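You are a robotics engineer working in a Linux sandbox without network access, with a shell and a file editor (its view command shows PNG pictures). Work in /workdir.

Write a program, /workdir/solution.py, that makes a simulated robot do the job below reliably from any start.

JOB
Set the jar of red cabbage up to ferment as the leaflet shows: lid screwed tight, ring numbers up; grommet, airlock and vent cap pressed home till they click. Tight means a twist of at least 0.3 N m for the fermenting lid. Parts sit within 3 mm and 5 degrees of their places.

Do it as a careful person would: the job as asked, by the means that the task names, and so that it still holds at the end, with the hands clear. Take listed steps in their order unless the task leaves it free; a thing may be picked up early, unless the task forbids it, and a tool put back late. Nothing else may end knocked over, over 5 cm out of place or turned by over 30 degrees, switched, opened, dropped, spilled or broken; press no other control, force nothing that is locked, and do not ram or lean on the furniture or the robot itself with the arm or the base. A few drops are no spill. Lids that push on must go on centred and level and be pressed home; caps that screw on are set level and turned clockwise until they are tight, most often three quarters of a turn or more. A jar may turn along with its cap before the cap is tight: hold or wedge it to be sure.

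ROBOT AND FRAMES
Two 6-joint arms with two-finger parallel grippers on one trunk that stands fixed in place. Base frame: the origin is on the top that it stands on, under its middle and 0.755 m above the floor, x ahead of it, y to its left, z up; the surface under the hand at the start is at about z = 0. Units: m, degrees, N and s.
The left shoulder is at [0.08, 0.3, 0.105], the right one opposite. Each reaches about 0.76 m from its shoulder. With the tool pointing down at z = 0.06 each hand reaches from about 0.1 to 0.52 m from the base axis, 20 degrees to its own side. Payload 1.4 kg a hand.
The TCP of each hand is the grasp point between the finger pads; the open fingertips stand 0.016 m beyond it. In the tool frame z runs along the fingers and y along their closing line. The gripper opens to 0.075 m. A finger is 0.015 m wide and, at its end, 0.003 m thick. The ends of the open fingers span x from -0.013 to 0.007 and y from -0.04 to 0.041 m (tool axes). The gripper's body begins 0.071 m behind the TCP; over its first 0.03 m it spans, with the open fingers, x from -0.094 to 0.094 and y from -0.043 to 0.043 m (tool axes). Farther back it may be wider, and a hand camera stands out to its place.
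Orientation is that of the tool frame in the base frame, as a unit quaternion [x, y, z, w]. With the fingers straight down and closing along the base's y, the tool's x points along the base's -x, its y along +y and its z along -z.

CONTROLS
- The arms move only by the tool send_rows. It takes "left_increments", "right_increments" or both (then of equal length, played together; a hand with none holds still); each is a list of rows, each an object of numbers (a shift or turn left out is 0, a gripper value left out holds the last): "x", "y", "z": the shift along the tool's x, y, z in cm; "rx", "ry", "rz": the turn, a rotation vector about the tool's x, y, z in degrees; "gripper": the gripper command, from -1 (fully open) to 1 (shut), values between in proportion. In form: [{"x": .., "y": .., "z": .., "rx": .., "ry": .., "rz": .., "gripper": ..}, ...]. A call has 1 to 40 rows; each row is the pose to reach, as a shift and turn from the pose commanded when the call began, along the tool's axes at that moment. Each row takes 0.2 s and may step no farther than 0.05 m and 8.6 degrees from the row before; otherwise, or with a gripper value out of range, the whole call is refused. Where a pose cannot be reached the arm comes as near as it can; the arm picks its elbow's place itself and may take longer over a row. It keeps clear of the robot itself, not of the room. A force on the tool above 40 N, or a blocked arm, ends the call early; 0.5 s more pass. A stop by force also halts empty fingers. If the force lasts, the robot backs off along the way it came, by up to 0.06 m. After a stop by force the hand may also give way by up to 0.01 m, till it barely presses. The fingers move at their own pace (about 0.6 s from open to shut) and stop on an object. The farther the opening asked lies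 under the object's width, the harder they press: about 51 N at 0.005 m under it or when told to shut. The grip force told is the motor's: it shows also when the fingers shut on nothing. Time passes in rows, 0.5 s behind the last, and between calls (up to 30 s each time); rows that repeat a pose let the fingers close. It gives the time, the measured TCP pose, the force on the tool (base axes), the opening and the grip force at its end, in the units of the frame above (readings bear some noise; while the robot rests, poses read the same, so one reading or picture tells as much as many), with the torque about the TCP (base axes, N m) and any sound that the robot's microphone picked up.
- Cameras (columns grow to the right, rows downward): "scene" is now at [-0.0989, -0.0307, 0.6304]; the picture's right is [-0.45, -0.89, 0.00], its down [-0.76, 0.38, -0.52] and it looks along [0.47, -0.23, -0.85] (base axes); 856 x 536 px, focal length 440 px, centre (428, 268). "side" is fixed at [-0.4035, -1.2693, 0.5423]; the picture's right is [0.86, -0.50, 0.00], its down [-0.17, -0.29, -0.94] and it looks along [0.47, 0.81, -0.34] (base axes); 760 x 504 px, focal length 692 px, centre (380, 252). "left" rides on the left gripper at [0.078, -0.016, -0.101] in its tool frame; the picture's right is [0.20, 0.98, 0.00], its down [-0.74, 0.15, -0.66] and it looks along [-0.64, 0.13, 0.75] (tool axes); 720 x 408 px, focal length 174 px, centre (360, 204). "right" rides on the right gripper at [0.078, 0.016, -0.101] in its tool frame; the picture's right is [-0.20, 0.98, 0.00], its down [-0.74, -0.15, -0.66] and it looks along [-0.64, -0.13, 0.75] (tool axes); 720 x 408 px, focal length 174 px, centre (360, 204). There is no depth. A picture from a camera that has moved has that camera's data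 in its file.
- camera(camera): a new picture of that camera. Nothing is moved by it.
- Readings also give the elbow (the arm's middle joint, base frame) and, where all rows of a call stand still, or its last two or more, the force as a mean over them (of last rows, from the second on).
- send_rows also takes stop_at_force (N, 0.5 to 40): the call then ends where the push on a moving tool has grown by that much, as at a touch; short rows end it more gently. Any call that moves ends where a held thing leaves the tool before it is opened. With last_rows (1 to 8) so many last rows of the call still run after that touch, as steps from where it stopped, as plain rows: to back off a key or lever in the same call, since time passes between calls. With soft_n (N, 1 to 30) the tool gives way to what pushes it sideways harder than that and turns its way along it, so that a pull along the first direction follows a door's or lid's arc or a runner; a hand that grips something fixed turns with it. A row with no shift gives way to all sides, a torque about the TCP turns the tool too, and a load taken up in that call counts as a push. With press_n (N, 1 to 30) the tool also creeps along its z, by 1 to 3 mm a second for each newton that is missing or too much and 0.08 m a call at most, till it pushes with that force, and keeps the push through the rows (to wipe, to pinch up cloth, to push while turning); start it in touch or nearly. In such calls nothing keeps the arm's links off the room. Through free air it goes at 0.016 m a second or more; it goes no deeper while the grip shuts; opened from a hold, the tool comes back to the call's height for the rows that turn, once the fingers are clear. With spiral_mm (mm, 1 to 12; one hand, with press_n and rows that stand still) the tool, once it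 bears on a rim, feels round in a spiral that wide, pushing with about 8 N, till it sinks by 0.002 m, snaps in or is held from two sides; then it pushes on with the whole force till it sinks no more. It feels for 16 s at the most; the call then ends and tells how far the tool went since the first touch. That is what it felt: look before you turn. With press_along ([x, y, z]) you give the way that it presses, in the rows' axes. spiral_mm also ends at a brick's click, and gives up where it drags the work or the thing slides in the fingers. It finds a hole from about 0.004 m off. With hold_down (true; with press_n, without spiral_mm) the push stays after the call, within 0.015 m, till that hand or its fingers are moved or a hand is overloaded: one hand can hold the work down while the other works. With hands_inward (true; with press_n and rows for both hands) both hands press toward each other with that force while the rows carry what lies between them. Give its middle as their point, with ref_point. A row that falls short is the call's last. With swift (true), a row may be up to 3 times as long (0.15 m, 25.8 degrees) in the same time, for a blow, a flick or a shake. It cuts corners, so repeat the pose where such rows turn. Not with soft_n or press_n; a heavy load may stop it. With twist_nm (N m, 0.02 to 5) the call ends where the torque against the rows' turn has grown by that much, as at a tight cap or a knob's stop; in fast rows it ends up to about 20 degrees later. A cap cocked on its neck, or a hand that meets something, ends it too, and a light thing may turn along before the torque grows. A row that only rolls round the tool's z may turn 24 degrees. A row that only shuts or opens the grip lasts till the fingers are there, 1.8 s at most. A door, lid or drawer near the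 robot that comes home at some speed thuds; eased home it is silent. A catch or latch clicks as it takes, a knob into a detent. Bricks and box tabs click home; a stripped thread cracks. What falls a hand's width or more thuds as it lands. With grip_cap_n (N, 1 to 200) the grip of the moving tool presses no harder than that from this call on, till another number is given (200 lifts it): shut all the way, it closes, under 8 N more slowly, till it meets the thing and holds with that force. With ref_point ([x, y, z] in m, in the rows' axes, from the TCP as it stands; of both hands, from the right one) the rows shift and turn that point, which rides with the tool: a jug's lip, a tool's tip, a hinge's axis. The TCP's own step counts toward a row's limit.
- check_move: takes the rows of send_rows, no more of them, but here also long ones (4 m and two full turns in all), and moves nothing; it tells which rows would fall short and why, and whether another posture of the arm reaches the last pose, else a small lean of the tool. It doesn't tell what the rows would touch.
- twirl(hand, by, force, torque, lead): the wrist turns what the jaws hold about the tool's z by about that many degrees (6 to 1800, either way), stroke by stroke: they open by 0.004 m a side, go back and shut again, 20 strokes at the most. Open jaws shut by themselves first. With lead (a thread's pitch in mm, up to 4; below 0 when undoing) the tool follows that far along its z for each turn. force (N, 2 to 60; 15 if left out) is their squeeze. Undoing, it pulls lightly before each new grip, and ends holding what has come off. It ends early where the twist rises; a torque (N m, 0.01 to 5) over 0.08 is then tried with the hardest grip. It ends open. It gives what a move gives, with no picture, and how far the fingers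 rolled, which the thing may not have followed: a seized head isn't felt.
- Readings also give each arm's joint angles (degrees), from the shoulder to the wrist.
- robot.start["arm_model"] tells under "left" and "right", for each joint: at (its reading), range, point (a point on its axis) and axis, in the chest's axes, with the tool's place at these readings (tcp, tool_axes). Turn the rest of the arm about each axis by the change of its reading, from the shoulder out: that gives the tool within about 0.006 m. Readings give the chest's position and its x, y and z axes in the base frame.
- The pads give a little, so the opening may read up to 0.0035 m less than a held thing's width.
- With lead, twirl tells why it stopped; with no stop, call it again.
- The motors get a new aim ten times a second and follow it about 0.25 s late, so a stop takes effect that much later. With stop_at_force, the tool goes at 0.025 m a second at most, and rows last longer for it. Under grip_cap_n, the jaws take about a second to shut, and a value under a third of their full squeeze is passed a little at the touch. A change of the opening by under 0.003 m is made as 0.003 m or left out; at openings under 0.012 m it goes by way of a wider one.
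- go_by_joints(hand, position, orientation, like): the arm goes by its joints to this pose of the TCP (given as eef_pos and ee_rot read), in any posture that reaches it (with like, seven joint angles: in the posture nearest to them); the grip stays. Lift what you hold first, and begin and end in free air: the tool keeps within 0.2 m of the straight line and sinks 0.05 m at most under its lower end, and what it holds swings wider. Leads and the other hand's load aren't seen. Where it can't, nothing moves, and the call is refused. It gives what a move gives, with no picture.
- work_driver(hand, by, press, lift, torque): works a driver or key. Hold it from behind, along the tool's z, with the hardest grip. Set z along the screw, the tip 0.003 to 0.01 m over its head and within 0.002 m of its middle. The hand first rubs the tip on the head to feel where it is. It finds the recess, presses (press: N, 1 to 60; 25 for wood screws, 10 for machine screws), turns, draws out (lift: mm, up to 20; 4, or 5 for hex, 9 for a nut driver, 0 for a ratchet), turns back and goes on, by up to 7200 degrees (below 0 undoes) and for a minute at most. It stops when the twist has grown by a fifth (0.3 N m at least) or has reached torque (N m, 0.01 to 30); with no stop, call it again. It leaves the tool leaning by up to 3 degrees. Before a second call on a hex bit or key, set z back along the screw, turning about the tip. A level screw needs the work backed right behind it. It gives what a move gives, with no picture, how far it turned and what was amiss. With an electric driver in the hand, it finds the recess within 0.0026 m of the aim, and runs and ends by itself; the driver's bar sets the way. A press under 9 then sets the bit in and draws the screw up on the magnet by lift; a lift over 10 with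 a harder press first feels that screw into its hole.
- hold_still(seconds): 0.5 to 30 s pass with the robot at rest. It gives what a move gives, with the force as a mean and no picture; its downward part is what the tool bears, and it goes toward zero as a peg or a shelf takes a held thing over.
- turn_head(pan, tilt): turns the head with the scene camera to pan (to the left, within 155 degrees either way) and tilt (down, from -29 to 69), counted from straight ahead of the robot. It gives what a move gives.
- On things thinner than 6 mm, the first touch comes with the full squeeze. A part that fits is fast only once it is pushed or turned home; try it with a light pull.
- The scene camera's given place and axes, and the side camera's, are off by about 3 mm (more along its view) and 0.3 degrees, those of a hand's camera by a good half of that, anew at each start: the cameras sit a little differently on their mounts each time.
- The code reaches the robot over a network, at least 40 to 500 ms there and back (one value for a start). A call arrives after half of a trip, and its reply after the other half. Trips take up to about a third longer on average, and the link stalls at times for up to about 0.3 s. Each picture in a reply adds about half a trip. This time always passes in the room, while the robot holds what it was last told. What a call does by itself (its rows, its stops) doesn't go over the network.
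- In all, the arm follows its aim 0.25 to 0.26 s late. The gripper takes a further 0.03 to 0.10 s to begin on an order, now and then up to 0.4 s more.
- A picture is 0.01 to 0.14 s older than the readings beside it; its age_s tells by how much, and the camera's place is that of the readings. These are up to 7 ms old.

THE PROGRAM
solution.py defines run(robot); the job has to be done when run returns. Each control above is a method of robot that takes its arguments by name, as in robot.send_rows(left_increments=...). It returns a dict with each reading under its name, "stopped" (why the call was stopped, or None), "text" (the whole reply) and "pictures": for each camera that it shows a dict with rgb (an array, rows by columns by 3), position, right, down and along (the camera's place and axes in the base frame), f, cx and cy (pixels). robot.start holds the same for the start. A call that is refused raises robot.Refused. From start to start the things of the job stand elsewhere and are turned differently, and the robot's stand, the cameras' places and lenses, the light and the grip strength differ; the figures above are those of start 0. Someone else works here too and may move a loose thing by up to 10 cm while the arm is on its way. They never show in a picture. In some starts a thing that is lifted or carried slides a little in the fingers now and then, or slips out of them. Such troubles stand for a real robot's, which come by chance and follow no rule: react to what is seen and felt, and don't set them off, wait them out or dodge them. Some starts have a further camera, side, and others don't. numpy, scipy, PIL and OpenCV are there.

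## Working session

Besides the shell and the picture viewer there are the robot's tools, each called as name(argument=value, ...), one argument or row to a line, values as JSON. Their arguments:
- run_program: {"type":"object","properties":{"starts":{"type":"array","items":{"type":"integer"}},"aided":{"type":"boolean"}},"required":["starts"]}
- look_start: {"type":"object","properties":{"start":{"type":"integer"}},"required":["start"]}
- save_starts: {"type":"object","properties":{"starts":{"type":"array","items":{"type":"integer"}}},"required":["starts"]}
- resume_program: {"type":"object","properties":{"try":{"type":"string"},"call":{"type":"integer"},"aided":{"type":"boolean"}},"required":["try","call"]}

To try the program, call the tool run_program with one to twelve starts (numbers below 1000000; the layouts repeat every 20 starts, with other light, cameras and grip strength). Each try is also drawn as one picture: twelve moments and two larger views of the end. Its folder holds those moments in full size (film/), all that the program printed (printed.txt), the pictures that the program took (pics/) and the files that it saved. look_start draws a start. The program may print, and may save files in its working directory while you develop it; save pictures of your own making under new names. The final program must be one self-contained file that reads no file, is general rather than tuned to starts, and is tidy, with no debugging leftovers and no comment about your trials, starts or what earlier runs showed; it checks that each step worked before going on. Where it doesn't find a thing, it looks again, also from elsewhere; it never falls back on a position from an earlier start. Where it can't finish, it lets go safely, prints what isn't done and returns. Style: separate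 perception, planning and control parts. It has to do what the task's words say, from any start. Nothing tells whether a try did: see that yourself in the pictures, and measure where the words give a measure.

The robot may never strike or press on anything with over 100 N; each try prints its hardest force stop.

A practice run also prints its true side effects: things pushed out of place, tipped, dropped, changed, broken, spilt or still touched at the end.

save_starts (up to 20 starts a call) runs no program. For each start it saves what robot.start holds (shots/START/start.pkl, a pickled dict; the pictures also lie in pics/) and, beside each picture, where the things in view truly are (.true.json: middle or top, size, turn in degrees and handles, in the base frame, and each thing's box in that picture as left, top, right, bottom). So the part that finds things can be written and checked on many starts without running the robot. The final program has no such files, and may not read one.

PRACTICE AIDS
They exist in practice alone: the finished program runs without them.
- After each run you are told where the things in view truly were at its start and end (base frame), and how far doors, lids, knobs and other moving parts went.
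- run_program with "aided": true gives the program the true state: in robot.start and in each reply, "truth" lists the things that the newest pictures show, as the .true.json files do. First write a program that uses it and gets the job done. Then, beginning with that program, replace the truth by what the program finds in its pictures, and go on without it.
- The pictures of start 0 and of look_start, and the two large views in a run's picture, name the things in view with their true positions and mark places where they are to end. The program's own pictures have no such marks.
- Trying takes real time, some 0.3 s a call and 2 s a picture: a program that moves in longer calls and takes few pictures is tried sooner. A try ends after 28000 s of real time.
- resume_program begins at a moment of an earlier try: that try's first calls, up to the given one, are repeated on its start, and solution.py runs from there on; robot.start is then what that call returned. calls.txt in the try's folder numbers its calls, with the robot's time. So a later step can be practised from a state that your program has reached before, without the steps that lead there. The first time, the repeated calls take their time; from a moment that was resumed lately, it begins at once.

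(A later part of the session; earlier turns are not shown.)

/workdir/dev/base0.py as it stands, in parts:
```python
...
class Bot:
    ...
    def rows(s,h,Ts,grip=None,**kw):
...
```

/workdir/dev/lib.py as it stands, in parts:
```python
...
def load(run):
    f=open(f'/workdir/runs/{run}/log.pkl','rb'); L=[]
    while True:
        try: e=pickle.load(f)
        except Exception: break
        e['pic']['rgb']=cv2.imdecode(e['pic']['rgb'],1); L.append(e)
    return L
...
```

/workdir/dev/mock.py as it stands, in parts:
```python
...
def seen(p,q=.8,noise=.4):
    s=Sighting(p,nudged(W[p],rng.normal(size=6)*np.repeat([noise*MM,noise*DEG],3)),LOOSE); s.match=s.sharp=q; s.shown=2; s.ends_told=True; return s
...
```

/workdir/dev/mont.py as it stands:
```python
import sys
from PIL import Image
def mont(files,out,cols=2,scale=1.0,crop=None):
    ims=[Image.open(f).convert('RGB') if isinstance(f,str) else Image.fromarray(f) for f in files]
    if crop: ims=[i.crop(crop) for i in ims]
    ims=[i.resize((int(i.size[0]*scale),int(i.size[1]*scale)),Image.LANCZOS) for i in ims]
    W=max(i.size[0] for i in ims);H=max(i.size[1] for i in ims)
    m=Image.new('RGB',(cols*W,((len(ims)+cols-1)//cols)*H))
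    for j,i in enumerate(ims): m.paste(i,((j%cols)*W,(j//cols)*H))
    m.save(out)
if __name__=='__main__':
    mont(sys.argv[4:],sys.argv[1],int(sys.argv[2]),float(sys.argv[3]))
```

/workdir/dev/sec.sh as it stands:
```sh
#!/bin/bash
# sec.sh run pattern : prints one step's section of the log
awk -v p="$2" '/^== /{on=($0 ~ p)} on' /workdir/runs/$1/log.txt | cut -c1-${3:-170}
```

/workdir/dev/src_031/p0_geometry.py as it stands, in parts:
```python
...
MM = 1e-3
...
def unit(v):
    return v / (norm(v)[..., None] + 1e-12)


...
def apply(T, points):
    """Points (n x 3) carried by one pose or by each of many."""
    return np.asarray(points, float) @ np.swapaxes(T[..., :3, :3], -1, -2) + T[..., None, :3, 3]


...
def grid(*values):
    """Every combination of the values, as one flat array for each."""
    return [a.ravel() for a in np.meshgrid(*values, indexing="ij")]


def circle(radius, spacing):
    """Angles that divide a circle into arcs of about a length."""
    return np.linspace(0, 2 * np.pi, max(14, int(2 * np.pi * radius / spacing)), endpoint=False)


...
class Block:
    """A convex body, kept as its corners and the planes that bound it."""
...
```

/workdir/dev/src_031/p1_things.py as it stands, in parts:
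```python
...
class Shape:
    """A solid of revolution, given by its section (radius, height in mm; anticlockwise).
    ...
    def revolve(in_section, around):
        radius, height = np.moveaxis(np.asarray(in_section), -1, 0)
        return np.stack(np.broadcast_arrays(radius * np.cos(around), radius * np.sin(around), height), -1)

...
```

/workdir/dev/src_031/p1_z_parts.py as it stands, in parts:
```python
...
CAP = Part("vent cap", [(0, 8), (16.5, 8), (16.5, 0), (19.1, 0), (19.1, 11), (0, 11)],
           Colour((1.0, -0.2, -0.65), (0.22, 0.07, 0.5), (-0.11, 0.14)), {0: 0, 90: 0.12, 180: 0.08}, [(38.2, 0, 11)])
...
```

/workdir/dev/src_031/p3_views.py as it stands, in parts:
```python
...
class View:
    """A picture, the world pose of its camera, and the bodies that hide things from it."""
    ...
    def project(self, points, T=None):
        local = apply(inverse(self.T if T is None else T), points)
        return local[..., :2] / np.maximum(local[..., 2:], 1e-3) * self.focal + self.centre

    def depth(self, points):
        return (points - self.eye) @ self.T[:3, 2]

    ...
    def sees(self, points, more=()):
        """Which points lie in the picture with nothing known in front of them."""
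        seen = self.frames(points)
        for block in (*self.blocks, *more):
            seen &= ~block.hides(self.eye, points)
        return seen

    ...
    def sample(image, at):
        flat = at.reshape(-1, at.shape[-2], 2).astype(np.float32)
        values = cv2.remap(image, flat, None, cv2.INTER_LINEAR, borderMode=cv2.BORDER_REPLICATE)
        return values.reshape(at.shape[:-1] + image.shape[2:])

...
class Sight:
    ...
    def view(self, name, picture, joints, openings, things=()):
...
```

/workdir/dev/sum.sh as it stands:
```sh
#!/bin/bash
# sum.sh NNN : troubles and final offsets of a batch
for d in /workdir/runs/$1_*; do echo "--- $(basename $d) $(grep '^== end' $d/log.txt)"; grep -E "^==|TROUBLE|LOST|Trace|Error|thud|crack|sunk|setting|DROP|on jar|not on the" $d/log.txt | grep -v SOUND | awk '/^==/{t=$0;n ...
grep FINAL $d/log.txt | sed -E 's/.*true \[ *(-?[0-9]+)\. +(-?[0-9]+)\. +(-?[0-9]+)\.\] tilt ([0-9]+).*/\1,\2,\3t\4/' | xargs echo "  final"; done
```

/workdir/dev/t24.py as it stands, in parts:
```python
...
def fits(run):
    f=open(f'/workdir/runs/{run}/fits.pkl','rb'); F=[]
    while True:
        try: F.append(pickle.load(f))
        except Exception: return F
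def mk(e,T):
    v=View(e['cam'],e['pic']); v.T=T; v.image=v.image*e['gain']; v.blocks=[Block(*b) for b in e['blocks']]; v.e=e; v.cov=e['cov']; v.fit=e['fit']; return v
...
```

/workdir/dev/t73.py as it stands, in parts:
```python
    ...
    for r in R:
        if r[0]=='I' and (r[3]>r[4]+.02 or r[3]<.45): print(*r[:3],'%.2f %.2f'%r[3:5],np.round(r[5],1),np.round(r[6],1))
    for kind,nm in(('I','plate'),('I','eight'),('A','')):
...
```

```bash
cd /workdir && ls runs/031_start124 runs/031_start124/film | head -50; cat dev/lib.py dev/t30.py dev/t52.py dev/t24.py
```

```text
runs/031_start124:
calls.txt
film
film.png
fits.pkl
log.pkl
log.txt
ov1.jpg
pics
printed.txt
solution.py
start.pkl
state_35.9_0.2491_0.2487.pkl

runs/031_start124/film:
00_0s.png
01_20s.png
02_36s.png
03_80s.png
04_100s.png
05_116s.png
06_140s.png
07_164s.png
08_206s.png
09_258s.png
10_294s.png
11_340s.png
import glob,pickle,json,sys,time,os
exec(''.join(open(f).read() for f in sorted(glob.glob('/workdir/src/p*.py'))))
sys.path.insert(0,'/workdir/dev')
from mont import mont
np.set_printoptions(linewidth=200,precision=3,suppress=True)
def rd(l,h): return pose(l[h+'_eef_pos'],Rotation.from_quat(l[h+'_ee_rot']).as_matrix())
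def start(s): return pickle.load(open(f'/workdir/shots/{s%20}/start.pkl','rb'))
def truth0(s): return {t['name']:t for c in('side','left','right','scene') for t in json.load(open(f'/workdir/shots/{s%20}/pics/000_{c}.true.json'))['things']}
def draw(v,curves=(),scale=1,crop=None,blocks=False,gamma=1):
    im=cv2.resize((np.clip(v.image/255,0,1)**gamma*255).astype(np.uint8),None,fx=scale,fy=scale,interpolation=cv2.INTER_CUBIC)
    if blocks:
        for b in v.blocks:
            if v.depth(b.corners).min()>0.005:
                cv2.polylines(im,[cv2.convexHull(np.clip((v.project(b.corners)+.5)*scale,-1e4,1e4).astype(np.int32))],True,(0,255,255),1)
    for P,col in curves:
        P=np.asarray(P)
        if len(P)==0: continue
        uv=v.project(P[v.depth(P)>0.01]) if P.shape[1]==3 else P
        for p in (uv+0.5)*scale-0.5:
            if np.abs(p).max()<1e4: cv2.circle(im,(int(round(p[0]*16)),int(round(p[1]*16))),10,col,-1,cv2.LINE_AA,4)
    if crop is not None:
        c=(np.array(crop)*scale).astype(int); im=cv2.copyMakeBorder(im,600,600,600,600,cv2.BORDER_CONSTANT)[c[1]+600:c[3]+600,c[0]+600:c[2]+600]
    return im
def filepic(path):
    from PIL import Image
    d=json.load(open(path[:-4]+'.json')); d['rgb']=np.array(Image.open(path).convert('RGB')); return d
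def load(run):
    f=open(f'/workdir/runs/{run}/log.pkl','rb'); L=[]
    while True:
        try: e=pickle.load(f)
        except Exception: break
        e['pic']['rgb']=cv2.imdecode(e['pic']['rgb'],1); L.append(e)
    return L
def replay(run,upto=None):
    """views of a logged run, localised anew"""
    st=pickle.load(open(f'/workdir/runs/{run}/start.pkl','rb')); L=load(run)[:upto]
    arms={h:Arm(st['arm_model'][h],np.array([0,0,.105])) for h in SIDES}
    S=Sight(arms,{c:filepic(f'/workdir/runs/{run}/pics/000_{c}.png') for c in SIDES}); S.anchor(filepic(f'/workdir/runs/{run}/pics/000_scene.png')); V=[]
    for e in L:
        J={h:arms[h].joints_for(rd(e['last'],h)) for h in SIDES}
        v=S.view(e['cam'],e['pic'],J,{h:e['last'][h+'_grip_width'] for h in SIDES}); v.e=e; v.tag=e['tag']; v.run=run; V.append(v)
        v.tools={h:S.models[h].tool(J[h]) for h in SIDES}; del e['pic']
    return S,V
def tw(v,name):
    t=v.e['truth']; return np.array(t[name]['centre'])-np.r_[t['fermenting board']['centre'][:2],0]
RUNS=['014_start25','014_start32','014_start36','014_start29','014_start31','014_start22','009_start0']
from lib import *
def say(*a): pass
def state(run,name):
    P={p.name:p for p in(*PARTS,JAR)}
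    for f in sorted(glob.glob(f'/workdir/runs/{run}/state_*.pkl'),key=lambda f:float(f.split('state_')[1].split('_')[0])):
        d=pickle.load(open(f,'rb'))
        if len(d['placed'])-1==[s.part.name for s in LEAFLET].index(name): break
    arms={h:Arm(d['start']['arm_model'][h],np.array([0,0,.105])) for h in SIDES}
    models={h:ArmModel(arms[h],d['base'],View(h,d['pictures'][h]).told) for h in SIDES}
    for h in SIDES: models[h].__dict__.update(d['models'][h])
    loose,placed=({P[n]:x[0] for n,x in d[k].items()} for k in('loose','placed'))
    return models,d['base'],loose,placed,STEP_OF[P[name]]
def obstacles_of(base,loose,placed,but):
    return [BOARD,HOLDER,CABBAGE,JAR_WALL,*SOCKETS,*BACKDROP,HEAD_POST.moved(base),*(PEDESTAL.moved(base@pose((.06,y,.105))) for y in(.3,-.3))]+[Solid(p.shape,x) for p,x in (*loose.items(),*placed.items()) if p not in(JAR,but)]
def lean(g): return np.arctan2(-g.hold[0,2],-g.hold[2,2])/DEG
if __name__=='__main__':
  for run,name in (('026_start64','airlock'),('026_start74','day counter ring'),('026_start76','airlock float'),('026_start70','vent cap'),('026_start75','vent cap')):
    models,base,loose,placed,step=state(run,name); T=loose[step.part]; obs=obstacles_of(base,loose,placed,step.part)
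    print(run,name,T[:3,3]/MM,T[:3,2],'feet',[apply(base,[models[h].arm.foot])[0]/MM for h in SIDES])
    t0=time.time(); g=plan_transfer(models,step,rested(Sighting(step.part,T,0)).T,placed[step.base],obs); print('  transfer',g and (g.side,lean(g),g.cost),time.time()-t0)
    gs=grasps_of(models,working_holds(step),Solid(step.part.shape,T),obs); print('  working',[(g.side[0],round(lean(g)),round(g.cost,1)) for g in gs])
    t0=time.time(); gs=grasps_of(models,carrying_holds(step),Solid(step.part.shape,T),obs); print('  carrying',[(g.side[0],round(lean(g)),round(g.width*1e3),round(g.cost,1)) for g in gs],time.time()-t0)
    for g in gs[:4]:
        t0=time.time(); w=plan_setting_down(models,step,g,placed[step.base],obs); print('     down',w and ((w.tool@w.hold)[:3,3]/MM,w.cost),time.time()-t0)
"""postures and gaps at pictures: t52.py RUN part pic..."""
from t30 import *
run,name=sys.argv[1:3]; L=load(run); models,base,loose,placed,step=state(run,name)
for n in map(int,sys.argv[3:]):
    e=L[n]; h=e['cam']; m=models[h]; m.state=e['states'][h]; q=m.arm.joints_for(rd(e['last'],h)); obs=obstacles_of(base,loose,placed,step.part)
    names=['board','holder','cabbage','jar','s1','s2','back1','back2','post']+[p.name for p in(*loose,*placed) if p not in(JAR,step.part)]+['self','table']
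    g=Body(m,e['last'][h+'_grip_width']).gaps(q,obs)[0]/MM
    print(n,h,'q',np.round(q/DEG,1),'lo',np.round((q-m.arm.low)/DEG),'hi',np.round((m.arm.high-q)/DEG),{k:round(x) for k,x in zip(names,g) if x<25},'F',e['last'][h+'_wrist_force'],'tcp',e['last'][h+'_eef_pos'])
    print('     lead/10N',np.round(m.torques(q,np.array([0,0,.03]),-10*UP)/STIFFNESS/DEG,1),e['last'][h+'_joint angles'])
    o=SIDES[1-SIDES.index(h)]; qo=models[o].arm.joints_for(rd(e['last'],o)); print('     other arm gap',Body(m,e['last'][h+'_grip_width']).gaps(q,models[o].blocks(qo,.075))[0,:-2].min()/MM)
from lib import *
def fits(run):
    f=open(f'/workdir/runs/{run}/fits.pkl','rb'); F=[]
    while True:
        try: F.append(pickle.load(f))
        except Exception: return F
def mk(e,T):
    v=View(e['cam'],e['pic']); v.T=T; v.image=v.image*e['gain']; v.blocks=[Block(*b) for b in e['blocks']]; v.e=e; v.cov=e['cov']; v.fit=e['fit']; return v
def sunk_float(views,T):
    steps=np.transpose(grid(*[np.arange(-4,4.1,0.4)*MM]*2,np.arange(-3,3.1,0.75)*MM))
    score,count=0,1e-9
    for view in views:
        points,runs,outs,outer=FLOAT.shape.outline(T,view.eye)
        used=outer&view.sees(points)&(points[:,Z]>T[2,3]-6*MM)
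        at,normal=view.across(points[used],runs[used],outs[used])
        smooth=cv2.GaussianBlur(view.image,(0,0),0.7)+6
        yellow=np.log(smooth[...,:2].mean(-1)/smooth[...,2])
        band=1.0*MM*view.focal/view.depth(T[:3,3])
        moved=view.project(points[used]+steps[:,None])
        fall=view.sample(yellow,moved-band*normal)-view.sample(yellow,moved+band*normal)
        score,count=score+np.clip(fall,-0.1,0.15).sum(1),count+used.sum()
    return steps[score.argmax()],score.max()/count
if __name__=='__main__':
  ims=[]
  for run in sys.argv[1:]:
    L=load(run); F=[f for f in fits(run) if f['tag']=='airlock float' and f['label']=='inspect']
    for f in F:
        V=[mk(L[n],T) for n,T in f['views'].items()]
        s,q=sunk_float(V,home(FLOAT)); print(run,s/MM,'%.3f'%q,tw(V[0],'airlock float')/MM,V[0].e['truth']['airlock float']['tilt'])
        for v in V:
            c=v.project(home(FLOAT)[None,:3,3])[0]; r=.028*v.focal/v.depth(home(FLOAT)[:3,3]); P=FLOAT.shape.outline(pose(s)@home(FLOAT),v.eye)
            ims.append(cv2.resize(draw(v,[(P[0][P[3]],(255,0,255))],scale=4,crop=(c[0]-r,c[1]-r,c[0]+r,c[1]+r)),(260,260)))
    f=[f for f in fits(run) if f['tag']=='airlock float' and f['label']=='measure'][0]
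    V=[mk(L[n],T) for n,T in f['views'].items()]; s,q=sunk_float(V,home(FLOAT)); print('   empty',s/MM,'%.3f'%q)
  ims+=[np.zeros_like(ims[0])]*(-len(ims)%6)
  cv2.imwrite('/workdir/v/a.png',np.vstack([np.hstack(ims[i:i+6]) for i in range(0,len(ims),6)])[...,::-1])
```

View /workdir/runs/031_start124/ov1.jpg

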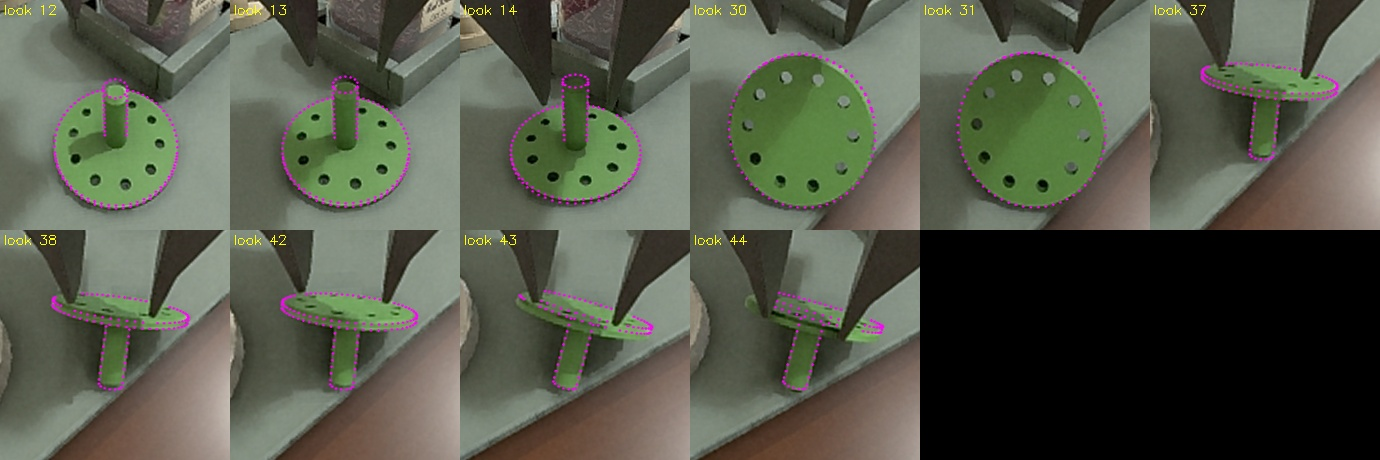

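```bash
cd /workdir && dev/sec.sh 031_start122 "vent cap" 170 | head -50; dev/sum.sh 031 170 2>&1 | awk '/031_start128/,0'
```

```text
== vent cap t=838 resume at 452 cpu 90
grasp direct right lean 36 width 38 cost 3.3
  look c458 pics [146, 129, 126] cap q0.92 (m0.89 s0.93 sh3.0) at [-40.1 -88.6  17.6] tilt 1.0 | true [-40. -88.  18.] tilt 0
  look c460 pics [147, 146] cap q0.89 (m0.85 s0.91 sh2.0) at [-39.9 -87.5  17.4] tilt 1.2 | true [-40. -88.  18.] tilt 0
  at grasp [ 0.31  0.08 -0.49  0.03  0.01  0.17]
  look c462 pics [148, 147, 146] cap q0.88 (m0.80 s0.93 sh3.0) at [-40.  -87.8  17.5] tilt 1.0 | true [-40. -88.  18.] tilt 0
  at grasp [-1.04 -0.14 -0.24  0.47 -0.6  -0.37]
  closed 37.9 force 23.7
  DROP vent cap from [-20. -69. 198.] resume at 468
  key heard thud
  SOUND ['heard: thud']
TROUBLE dropped on purpose true [ 168. -374.    6.] tilt 180 
  LOST vent cap
  not on the jar
spot vent cap cap q0.78 (m0.54 s0.94 sh4.0) at [ 167.5 -373.1    5.7] tilt 1.0 | true [ 168. -374.    6.] tilt 180
grasp direct right lean 36 width 38 cost 2.9
  look c498 pics [161, 160, 159] cap q0.81 (m0.66 s0.91 sh3.0) at [ 168.7 -372.7    5.6] tilt 0.6 | true [ 168. -374.    6.] tilt 180
  look c500 pics [162, 161] cap q0.74 (m0.81 s0.70 sh2.0) at [ 169.1 -373.3    5.5] tilt 0.2 | true [ 168. -374.    6.] tilt 180
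  at grasp [-0.5   0.17 -0.81  0.02 -0.06 -0.19]
  look c502 pics [163, 162, 161] cap q0.80 (m0.81 s0.80 sh3.0) at [ 168.7 -373.3    5.5] tilt 0.7 | true [ 168. -374.    6.] tilt 180
  at grasp [ 0.35  0.34 -0.22  0.13 -0.57 -0.27]
  closed 38.4 force 24.1
  watcher left
    merits [1.53 1.54 1.53]
  measure c509 pics [164, 165] cap q0.78 (m0.71 s0.83 sh1.6) at [ -0.5   0.8 275.4] tilt 1.0 | true [ -1.   1. 275.] tilt 179 moved [-0.16  1.04  0.92  0.09 -0.52]
       lid s0.96 sh1.1 ring s0.87 sh1.4 grommet s0.83 sh1.0 airlock s0.70 sh1.6 cam [-0.2  0.6 -0.2]
  offset [ -0.52   0.89 105.37] entry 77.0 tilt 1.0
    merits [1.58 1.57 1.57]
  measure c512 pics [166, 167] cap q0.80 (m0.73 s0.86 sh1.6) at [ -3.5   1.8 250.7] tilt 9.1 | true [ -3.   2. 250.] tilt 171 moved [-0.73  0.49 -0.58 -0.03  0.78]
       lid s0.91 sh1.2 ring s0.85 sh1.4 grommet s0.93 sh1.0 airlock s0.66 sh1.2 cam [-0.4  0.3 -0.7]
  offset [-2.82  1.25 80.73] entry 77.0 tilt 9.1
  poised [-0.62 -1.03 -0.76  0.16 -0.11]
  lowered [-0.82  0.57 -0.  ] [ 0.05  1.59 76.49] [0.9, 2.9, 7.1]
    merits [1.52 1.53 1.51]
  measure c519 pics [168, 169] cap q0.74 (m0.76 s0.73 sh1.6) at [ -1.1   2.2 247.6] tilt 0.7 | true [ -1.   2. 247.] tilt 179 moved [0.34 0.27 0.99 1.13 0.91]
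       lid s0.95 sh1.2 ring s0.88 sh1.4 grommet s0.87 sh1.0 airlock s0.69 sh1.2 cam [ 0.7 -0.  -0.9]
  offset [-1.12  2.28 77.61] entry 77.0 tilt 0.7
    merits [1.49 1.49 1.5 ]
  measure c524 pics [170, 171] cap q0.73 (m0.72 s0.73 sh1.7) at [  1.1  -2.3 249.2] tilt 8.2 | true [  2.  -2. 249.] tilt 172 moved [-0.28  1.08 -0.39  0.76  0.45]
       lid s0.92 sh1.2 ring s0.88 sh1.4 grommet s0.83 sh1.0 airlock s0.69 sh1.3 cam [ 0.   0.2 -0.6]
  offset [ 0.41 -1.97 79.28] entry 77.0 tilt 8.2
  poised [0.37 0.75 0.32 0.37 0.08]
  lowered [ 0.82 -0.57  0.  ] [-0.29  0.21 76.64] [2.5, 1.4, 7.8]
    merits [1.48 1.48 1.54]
  measure c531 pics [172, 173] cap q0.74 (m0.69 s0.78 sh1.7) at [  1.6  -0.7 247.7] tilt 0.5 | true [  2.  -1. 247.] tilt 179 moved [ 0.58 -1.76  0.56  0.29  0.96]
       lid s0.89 sh1.2 ring s0.83 sh1.4 grommet s0.88 sh1.0 airlock s0.67 sh1.2 cam [ 0.   0.4 -1.1]
  offset [ 1.61 -0.76 77.75] entry 77.0 tilt 0.5
    merits [1.5  1.5  1.49]
  measure c536 pics [174, 175] cap q0.76 (m0.71 s0.80 sh1.7) at [ -5.2  -0.4 249.5] tilt 8.2 | true [ -4.   0. 249.] tilt 172 moved [-0.52  0.4  -0.99  0.3   0.76]
       lid s0.89 sh1.1 ring s0.83 sh1.5 grommet s0.89 sh1.0 airlock s0.66 sh1.3 cam [ 0.5  0.4 -0.7]
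--- 031_start128 == end t=1239 cpu 275 calls 546
 [== stoneware weight t=102 resume at 55 cpu 25]
  DROP stoneware weight from [ 72.  37. 173.] resume at 72
TROUBLE dropped on purpose true [131.  50.  22.] tilt 131 
  LOST stoneware weight
  not on the jar
  setting down at [-70. 200.  45.] [0.5  0.87 0.  ] cost 47.30024407490996
  setting down at [-70.  200.   27.5] [ 0. -0.  1.] cost 8.081636487866575
 [== fermenting lid t=403 resume at 181 cpu 88]
  DROP fermenting lid from [ 34. 109. 185.] resume at 198
TROUBLE dropped on purpose true [ 26. 106.  51.] tilt 21 
  LOST fermenting lid
  not on the jar
  not on the jar
  not on the jar
  not on the jar
  not on the jar
TROUBLE the fermenting lid is nowhere to be seen true [ 26. 106.  51.] tilt 21 
  not on the jar
TROUBLE the fermenting lid is nowhere to be seen true [ 26. 106.  51.] tilt 21 
  final 0,0,113t0 0,1,111t0 26,106,51t21 4,-111,17t0 80,-65,21t0 -50,86,28t90 -64,-227,26t0 81,-298,18t0
--- 031_start130 == end t=1630 cpu 250 calls 853
 [== press plate t=34 resume at 18 cpu 20]
  DROP press plate from [ -6.  14. 194.] resume at 34
TROUBLE dropped on purpose true [  7. -12. 109.] tilt 128 
  LOST press plate
  on jar c43 pics [15, 16, 17] plate q0.51 (m0.41 s0.58 sh2.9) at [ -2.   11.8 125.9] tilt 63.5 | true [  7. -12. 109.] tilt 128
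  on jar c101 pics [44, 45, 46] plate q0.49 (m0.49 s0.49 sh2.9) at [ -8.   11.9 130. ] tilt 55.3 | true [  7. -12. 109.] tilt 128
  on jar c156 pics [72, 73] plate q0.52 (m0.41 s0.59 sh1.6) at [  7.8 -16.9 106.9] tilt 125.7 | true [  7. -12. 109.] tilt 128
TROUBLE the fingers do not get round the press plate true [  9. -12. 110.] tilt 130 
  on jar c234 pics [107, 108, 109] plate q0.53 (m0.47 s0.57 sh3.0) at [  1.   -1.7 116.3] tilt 2.1 | true [  1.  -2. 113.] tilt 0
 [== grommet t=928 resume at 479 cpu 147]
  DROP grommet from [ 38. -27. 214.] resume at 495
  key heard thud
TROUBLE dropped on purpose true [162. -67.  11.] tilt 90 
  LOST grommet
  not on the jar
  setting down at [-40.  200.   23.6] [ 0.87 -0.5  -0.  ] cost 6.9341233877105495
 [== airlock t=1180 resume at 602 cpu 179]
  setting down at [-40. 200.  27.] [ 0.5   0.87 -0.  ] cost 3.6132395659583816
  DROP airlock from [-58. 148. 132.] resume at 626
  key heard thud
TROUBLE dropped on purpose true [-52. 154.  28.] tilt 90 
  LOST airlock
  not on the jar
 [== airlock float t=1370 resume at 689 cpu 218]
  DROP airlock float from [  66. -267.  100.] resume at 707
TROUBLE dropped on purpose true [  65. -266.   26.] tilt 0 
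  LOST airlock float
    sunk float 0.006 [4.  2.8 1.5]
  not on the jar
    sunk float 0.064 [2.  0.8 0. ]
  final -1,0,113t0 -1,0,111t0 0,0,146t0 -1,0,164t0 0,0,171t0 0,0,203t0 1,1,212t0 0,0,239t0
```

View /workdir/runs/031_start122/ov8.jpg

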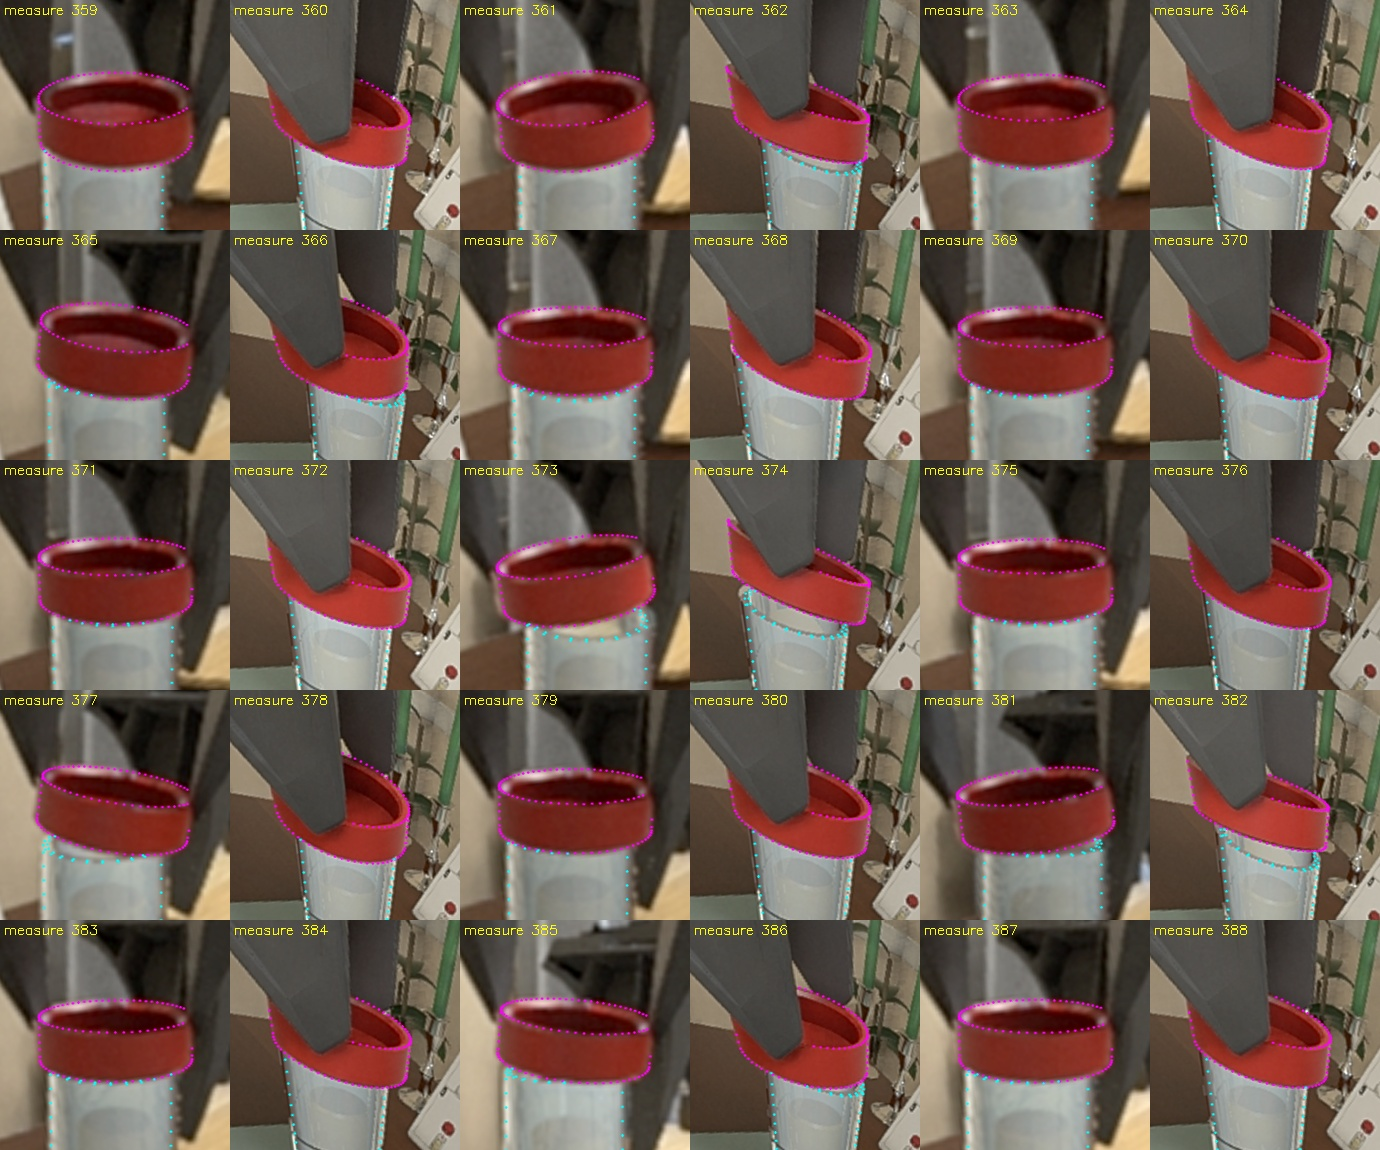

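```bash
cd /workdir && cat > dev/t80.py <<'EOF'
"""cap crops from logged looks with truth"""
from t24 import *
def say(*a): pass
out=[]
for d in sorted(glob.glob('/workdir/runs/02[679]_*')+glob.glob('/workdir/runs/031_*')):
    run=os.path.basename(d)
    F=[f for f in fits(run) if f['tag']=='vent cap' and f['label']=='look']
    if not F: continue
    L=load(run); seen=set()
    for f in F:
        T=f['parts'][0][1]; n0=list(f['views'])[0]; tt=L[n0]['truth']['vent cap']['tilt']
        for n,TV in f['views'].items():
            if n in seen: continue
            seen.add(n); v=mk(L[n],TV); del v.e
            c=v.project(T[None,:3,3])[0].astype(int); r=int(.035*v.focal/v.depth(T[:3,3]))+8
            x0,y0=max(c[0]-r,0),max(c[1]-r,0)
            v.image=v.image[y0:c[1]+r,x0:c[0]+r].copy(); v.centre=v.centre-(x0,y0); v.size=np.array(v.image.shape[1::-1])
            out.append(dict(run=run,n=n,T=T,tilt=tt,image=v.image,centre=v.centre,focal=v.focal,TV=TV,blocks=L[n]['blocks'],cam=v.name))
pickle.dump(out,open('/workdir/dev/caps.pkl','wb')); print(len(out),sum(o['tilt']>150 for o in out),sum(70<o['tilt']<110 for o in out))
EOF
export OMP_NUM_THREADS=1 OPENBLAS_NUM_THREADS=1; time python3 dev/t80.py; df -h /workdir | tail -1
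```

```text
226 20 14
/dev/vda        252G   13G   69G  16% /
real	0m57.344s
user	0m54.276s
sys	0m2.334s
```

```bash
cd /workdir && cat > dev/t81.py <<'EOF'
from lib import *
D=pickle.load(open('/workdir/dev/caps.pkl','rb'))
def mkv(o):
    v=View.__new__(View); v.name=o['cam']; v.image=o['image']; v.size=np.array(v.image.shape[1::-1]); v.focal=o['focal']; v.centre=o['centre']; v.T=o['TV']; v.blocks=[Block(*b) for b in o['blocks']]; v.maps={}; return v
def feat(T,view):
    part=CAP
    facing = unit(view.eye - T[:3, 3]) @ T[:3, Z]
    detail = abs(facing) * MM * view.focal / view.depth(T[:3, 3])
    radii, around = grid(np.array((7,9,11,13,15)) * MM, circle(1, 0.13))
    points = apply(T, Shape.revolve(np.c_[radii, np.full(len(radii), np.sign(facing) * part.shape.height / 2)], around))
    red, green, blue = view.sample(view.image, view.project(points)).T + 1
    r=red.reshape(5,-1)
    return facing,detail,view.sees(points).mean(),np.percentile(red,8)/np.percentile(red,70),np.percentile((r[3:].min(0)/r[:2].mean(0)),15)
if __name__=='__main__':
    ims=[];rows=[]
    for o in D:
        v=mkv(o); f=feat(o['T'],v); rows.append((o,f))
    sel=[x for x in rows if x[0]['tilt']>60]+sorted([x for x in rows if x[0]['tilt']<=60 and x[1][2]>.9],key=lambda x:x[1][3])[:30]
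    for o,f in sel:
        im=cv2.resize((np.clip(o['image']/255,0,1)**.75*255).astype(np.uint8),(160,160),interpolation=cv2.INTER_CUBIC)
        cv2.putText(im,'%d d%.1f s%.1f'%(o['tilt'],f[1],f[2]),(2,12),0,.42,(255,255,0),1); cv2.putText(im,'%.2f %.2f'%f[3:],(2,155),0,.45,(255,255,0),1); ims.append(im)
    ims+=[np.zeros_like(ims[0])]*(-len(ims)%8)
    cv2.imwrite('/workdir/v/a.png',np.vstack([np.hstack(ims[i:i+8]) for i in range(0,len(ims),8)])[...,::-1])
    up=np.array([f for o,f in rows if o['tilt']<=60 and f[2]>.9]); print(len(up),np.percentile(up[:,3],[0,5,10,25,50]),np.percentile(up[:,4],[0,5,10,25,50]))
EOF
python3 dev/t81.py
```

```text
183 [0.489 0.684 0.748 0.83  0.896] [0.458 0.901 0.928 0.956 0.979]
```

View /workdir/v/a.png

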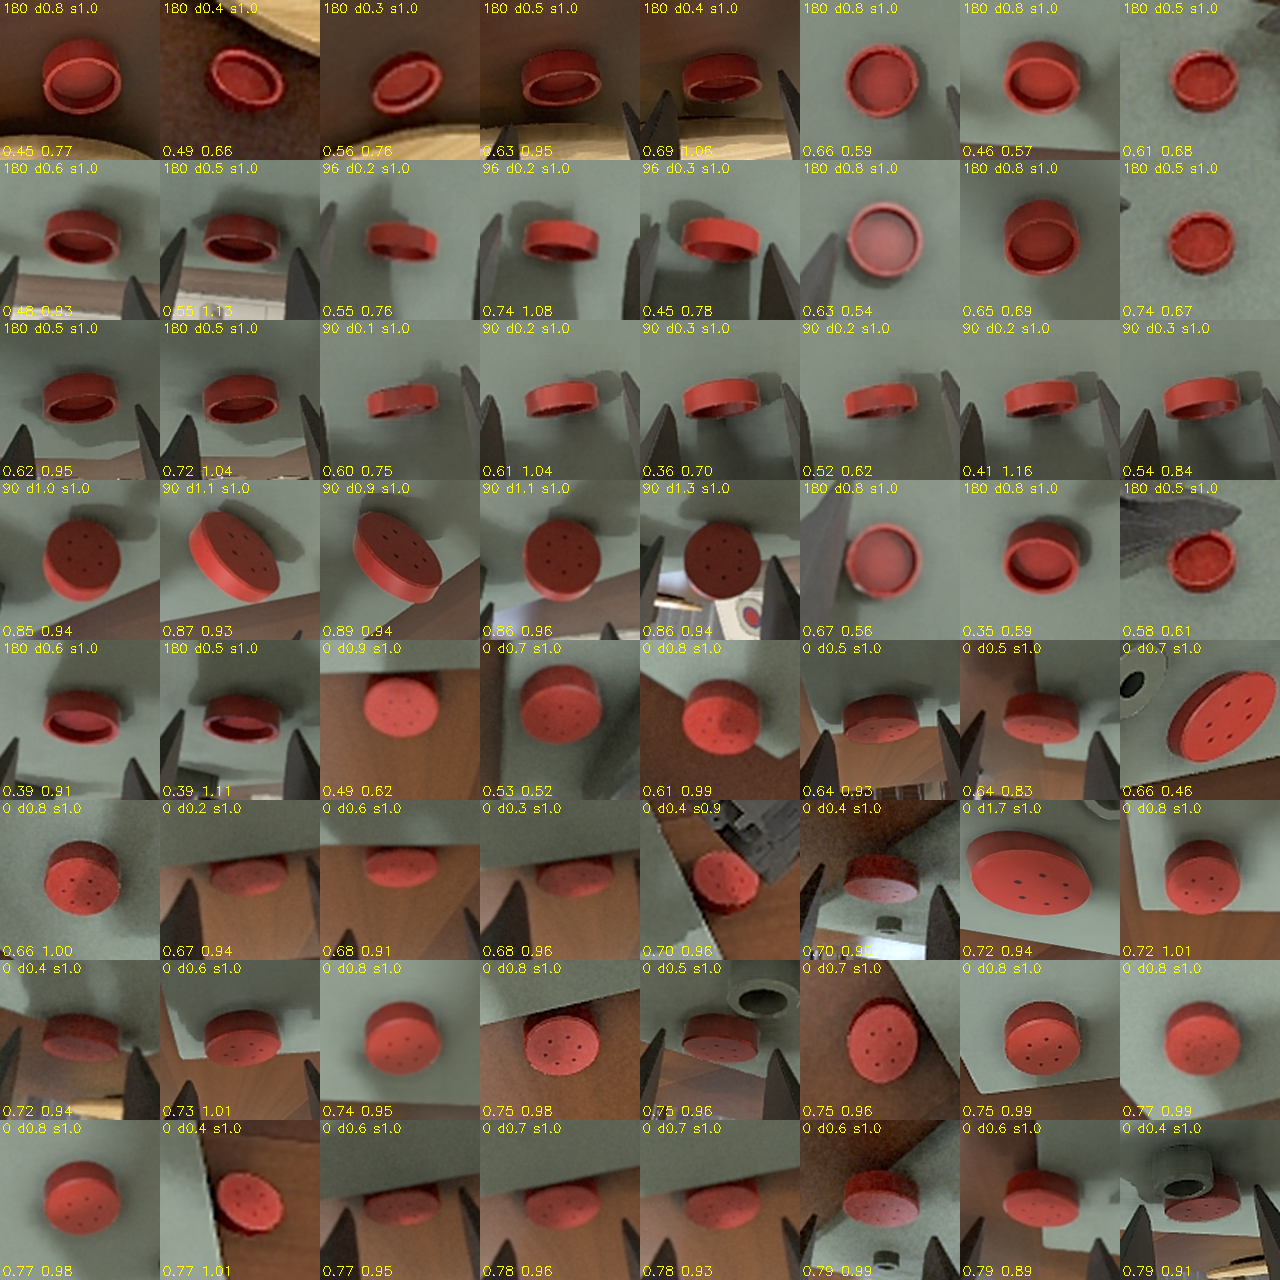

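```bash
cd /workdir && cat > dev/t82.py <<'EOF'
from t81 import *
def feat(T,view):
    part=CAP
    facing = unit(view.eye - T[:3, 3]) @ T[:3, Z]
    detail = abs(facing) * MM * view.focal / view.depth(T[:3, 3])
    radii, around = grid(np.array((12,13.5,15,17,18)) * MM, circle(1, 0.13))
    points = apply(T, Shape.revolve(np.c_[radii, np.full(len(radii), np.sign(facing) * part.shape.height / 2)], around))
    red, green, blue = view.sample(view.image, view.project(points)).T + 1
    r=red.reshape(5,-1); x=r[:3].min(0)/r[3:].max(0)
    return facing,detail,view.sees(points).mean(),np.percentile(x,20),np.median(x)
R=[(o,feat(o['T'],mkv(o))) for o in D]
for o,f in R:
    if o['tilt']>60: print(o['run'],o['n'],o['tilt'],np.round(f,2))
up=np.array([f for o,f in R if o['tilt']<=60 and f[2]>.9 and f[1]>.3]); print(len(up),np.sort(up[:,3])[:12],np.sort(up[:,4])[:12])
EOF
python3 dev/t82.py
```

```text
031_start122 161 180 [0.66 0.75 1.   0.47 0.56]
031_start122 160 180 [0.69 0.4  1.   0.38 0.55]
031_start122 159 180 [0.67 0.33 1.   0.5  0.65]
031_start122 162 180 [0.45 0.55 1.   0.47 0.61]
031_start122 163 180 [0.35 0.44 1.   0.47 0.64]
031_start122 203 180 [0.96 0.77 1.   0.59 0.71]
031_start122 205 180 [0.68 0.78 1.   0.4  0.6 ]
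031_start122 204 180 [0.8  0.46 1.   0.6  0.78]
031_start122 206 180 [0.45 0.55 1.   0.36 0.49]
031_start122 207 180 [0.36 0.45 1.   0.31 0.38]
031_start122 247 96 [0.2  0.17 1.   0.62 0.81]
031_start122 248 96 [0.22 0.22 1.   0.55 0.63]
031_start122 249 96 [0.23 0.29 1.   0.67 0.86]
031_start122 289 180 [0.96 0.79 1.   0.51 0.83]
031_start122 291 180 [0.69 0.8  1.   0.5  0.62]
031_start122 290 180 [0.84 0.51 1.   0.63 0.88]
031_start122 292 180 [0.38 0.48 1.   0.41 0.53]
031_start122 293 180 [0.37 0.46 1.   0.42 0.56]
031_start122 333 90 [0.15 0.13 1.   0.59 0.87]
031_start122 334 90 [0.17 0.17 1.   0.5  0.64]
031_start122 335 90 [0.21 0.25 1.   0.43 0.79]
031_start122 336 90 [0.17 0.15 1.   0.51 0.72]
031_start122 337 90 [0.2  0.21 1.   0.42 0.6 ]
031_start122 338 90 [0.24 0.29 1.   0.61 0.91]
031_start122 342 90 [0.8  0.97 1.   0.64 1.01]
031_start122 339 90 [0.6  1.12 1.   0.6  0.98]
031_start122 340 90 [0.59 0.9  1.   0.61 0.97]
031_start122 343 90 [0.88 1.1  1.   0.83 1.  ]
031_start122 344 90 [0.97 1.25 1.   0.99 1.02]
031_start122 346 180 [0.98 0.83 1.   0.7  0.82]
031_start122 348 180 [0.67 0.77 1.   0.33 0.4 ]
031_start122 347 180 [0.83 0.5  1.   0.7  0.85]
031_start122 349 180 [0.46 0.57 1.   0.39 0.45]
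031_start122 350 180 [0.37 0.47 1.   0.31 0.48]
175 [0.796 0.825 0.839 0.865 0.876 0.884 0.903 0.905 0.907 0.909 0.912 0.912] [0.914 0.942 0.954 0.963 0.964 0.965 0.965 0.965 0.965 0.966 0.967 0.968]
```

```bash
cd /workdir && dev/sec.sh 031_start128 "fermenting lid" 170 | head -50; echo; dev/sec.sh 031_start120 "day counter" 170 | head -40
```

```text
== fermenting lid t=403 resume at 181 cpu 88
grasp direct left lean 30 width 45 cost 3.9
  look c187 pics [71] lid q0.78 (m0.88 s0.71 sh1.0) at [ -4.2 292.   36. ] tilt 0.4 | true [ -5. 292.  37.] tilt 0
  look c189 pics [72, 71] lid q0.67 (m0.86 s0.55 sh2.0) at [ -4.  291.7  35.8] tilt 0.1 | true [ -5. 292.  37.] tilt 0
  at grasp [ 1.37 -0.96 -0.13 -0.03  0.37  0.14]
  look c191 pics [73, 72, 71] lid q0.82 (m0.83 s0.81 sh2.9) at [ -5.6 291.9  36.9] tilt 0.4 | true [ -5. 292.  37.] tilt 0
  at grasp [-0.2  -0.45 -0.43 -0.61  0.23 -0.2 ]
  closed 45.9 force 47.0
  DROP fermenting lid from [ 34. 109. 185.] resume at 198
TROUBLE dropped on purpose true [ 26. 106.  51.] tilt 21 
  LOST fermenting lid
  not on the jar
spot fermenting lid lid q0.46 (m0.37 s0.52 sh2.1) at [24.  94.4 36.6] tilt 0.2 | true [ 26. 106.  51.] tilt 21
  pic 91 left fit 0.00
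spot fermenting lid lid q0.43 (m0.31 s0.51 sh2.8) at [ 22.5 102.8  36.6] tilt 0.8 | true [ 26. 106.  51.] tilt 21
closer 3 lid q0.34 (m0.24 s0.41 sh3.7) at [ 22.5 103.2  36.7] tilt 1.0 | true [ 26. 106.  51.] tilt 21 False
spot fermenting lid lid q0.35 (m0.24 s0.43 sh1.9) at [23.1 94.9 36.5] tilt 0.4 | true [ 26. 106.  51.] tilt 21
  not on the jar
spot fermenting lid lid q0.42 (m0.35 s0.47 sh2.1) at [24.3 96.1 36.6] tilt 0.4 | true [ 26. 106.  51.] tilt 21
  pic 121 left fit 0.00
spot fermenting lid lid q0.44 (m0.32 s0.53 sh3.2) at [ 22.3 103.4  36.6] tilt 0.9 | true [ 26. 106.  51.] tilt 21
grasp direct left lean 30 width 45 cost 5.2
  look c317 pics [131, 102, 101] lid q0.29 (m0.20 s0.35 sh2.5) at [21.7 96.6 36.7] tilt 0.3 | true [ 26. 106.  51.] tilt 21
spot fermenting lid None
  not on the jar
spot fermenting lid lid q0.44 (m0.35 s0.51 sh2.1) at [24.2 96.9 36.5] tilt 1.0 | true [ 26. 106.  51.] tilt 21
  pic 150 left fit 0.00
spot fermenting lid lid q0.43 (m0.30 s0.51 sh3.2) at [ 22.  103.2  36.6] tilt 0.8 | true [ 26. 106.  51.] tilt 21
closer 3 lid q0.31 (m0.21 s0.39 sh4.2) at [ 21.3 103.5  36.4] tilt 0.9 | true [ 26. 106.  51.] tilt 21 False
spot fermenting lid lid q0.42 (m0.56 s0.55 sh0.5) at [ 90.3 -13.   36.6] tilt 3.0 | true [ 26. 106.  51.] tilt 21
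  not on the jar
spot fermenting lid lid q0.45 (m0.38 s0.49 sh2.2) at [24.5 98.5 36.6] tilt 0.8 | true [ 26. 106.  51.] tilt 21
  pic 180 left fit 0.00
spot fermenting lid lid q0.42 (m0.35 s0.47 sh2.6) at [23.9 98.3 36.7] tilt 0.3 | true [ 26. 106.  51.] tilt 21
grasp direct left lean 30 width 45 cost 6.0
  look c433 pics [190, 161, 160] lid q0.27 (m0.15 s0.35 sh2.6) at [ 31.2 100.6  36.6] tilt 0.1 | true [ 26. 106.  51.] tilt 21
spot fermenting lid lid q0.49 (m0.33 s0.59 sh1.1) at [  64.5 -480.9   28.5] tilt 133.5 | true [ 26. 106.  51.] tilt 21
  pic 192 right fit 0.00
closer 2 lid q0.07 (m0.04 s0.10 sh3.0) at [  63.9 -480.1   28.5] tilt 133.7 | true [ 26. 106.  51.] tilt 21 False
spot fermenting lid lid q0.41 (m0.57 s0.53 sh0.5) at [89.8 -9.  36.5] tilt 2.2 | true [ 26. 106.  51.] tilt 21
  not on the jar
spot fermenting lid lid q0.44 (m0.35 s0.49 sh2.1) at [24.2 94.7 36.5] tilt 0.2 | true [ 26. 106.  51.] tilt 21
  pic 211 left fit 0.00
spot fermenting lid lid q0.42 (m0.28 s0.51 sh3.2) at [ 21.5 103.5  36.7] tilt 1.1 | true [ 26. 106.  51.] tilt 21
TROUBLE the fermenting lid is nowhere to be seen true [ 26. 106.  51.] tilt 21 
  not on the jar
spot fermenting lid lid q0.44 (m0.36 s0.50 sh2.1) at [24.3 95.9 36.5] tilt 0.1 | true [ 26. 106.  51.] tilt 21
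  pic 238 left fit 0.00
spot fermenting lid lid q0.41 (m0.30 s0.49 sh2.8) at [ 22.2 103.4  36.5] tilt 0.3 | true [ 26. 106.  51.] tilt 21
TROUBLE the fermenting lid is nowhere to be seen true [ 26. 106.  51.] tilt 21 

== day counter ring t=633 resume at 291 cpu 74
grasp direct right lean 25 width 52 cost 3.0
  look c297 pics [103, 82, 76] ring q0.86 (m0.81 s0.90 sh3.0) at [ -11.9 -316.1   14.4] tilt 23.1 | true [ -12. -316.   15.] tilt 24
  look c300 pics [104, 103] ring q0.84 (m0.82 s0.85 sh2.0) at [ -12.1 -316.1   15.1] tilt 24.0 | true [ -12. -316.   15.] tilt 24
  at grasp [-0.5   0.23 -1.52 -0.18 -0.02 -0.08]
  look c302 pics [105, 104, 103] ring q0.83 (m0.79 s0.85 sh3.0) at [ -12.  -316.2   15. ] tilt 23.9 | true [ -12. -316.   15.] tilt 24
  at grasp [-0.59 -0.48 -0.41  0.11  0.46  0.09]
  closed 51.1 force 24.3
  DROP day counter ring from [  64. -105.  222.] resume at 308
  key heard thud
  SOUND ['heard: thud']
TROUBLE dropped on purpose true [  61. -107.   30.] tilt 31 
  LOST day counter ring
  not on the jar
spot day counter ring ring q0.45 (m0.41 s0.48 sh2.4) at [  68.4 -109.7   16.9] tilt 0.2 | true [  61. -107.   30.] tilt 31
  pic 118 left fit 0.00
  pic 123 left fit 0.00
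spot day counter ring ring q0.51 (m0.41 s0.57 sh2.2) at [  64.  -114.6   17.5] tilt 0.6 | true [  61. -107.   30.] tilt 31
closer 3 ring q0.35 (m0.20 s0.45 sh3.1) at [  64.6 -113.3   17.2] tilt 0.8 | true [  61. -107.   30.] tilt 31 True
spot day counter ring ring q0.51 (m0.35 s0.77 sh0.7) at [ 280.4 -130.4   25.9] tilt 90.0 | true [  61. -107.   30.] tilt 31
TROUBLE no hand can take the day counter ring true [  61. -107.   30.] tilt 31 
  not on the jar
spot day counter ring ring q0.45 (m0.40 s0.48 sh2.4) at [  68.7 -109.8   17. ] tilt 0.2 | true [  61. -107.   30.] tilt 31
  pic 147 left fit 0.00
  pic 151 left fit 0.00
spot day counter ring ring q0.52 (m0.39 s0.61 sh2.2) at [  64.5 -114.1   17.4] tilt 1.1 | true [  61. -107.   30.] tilt 31
closer 3 ring q0.37 (m0.30 s0.41 sh3.1) at [  66.3 -111.2   17.3] tilt 0.7 | true [  61. -107.   30.] tilt 31 True
spot day counter ring ring q0.31 (m0.24 s0.36 sh1.9) at [  67.9 -110.4   17.1] tilt 0.2 | true [  61. -107.   30.] tilt 31
  not on the jar
spot day counter ring ring q0.46 (m0.42 s0.48 sh2.7) at [  55.7 -106.4   37.7] tilt 89.7 | true [  61. -107.   30.] tilt 31
  pic 175 left fit 0.00
  pic 179 left fit 0.00
spot day counter ring ring q0.32 (m0.16 s0.42 sh2.6) at [ -45.2 -437.9   25.8] tilt 90.1 | true [  61. -107.   30.] tilt 31
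TROUBLE the day counter ring is nowhere to be seen true [  61. -107.   30.] tilt 31 
  on jar c480 pics [190] ring q0.47 (m0.48 s0.96 sh0.2) at [-25.2  -6.4 124.6] tilt 28.7 | true [  61. -107.   30.] tilt 31
spot day counter ring ring q0.45 (m0.40 s0.49 sh2.3) at [  67.5 -109.3   17. ] tilt 0.2 | true [  61. -107.   30.] tilt 31
  pic 200 left fit 0.00
  pic 204 left fit 0.00
spot day counter ring ring q0.49 (m0.33 s0.59 sh2.2) at [  63.6 -115.3   17.3] tilt 0.6 | true [  61. -107.   30.] tilt 31
closer 3 ring q0.32 (m0.21 s0.39 sh3.0) at [  64.9 -113.5   17.2] tilt 0.8 | true [  61. -107.   30.] tilt 31 True
```

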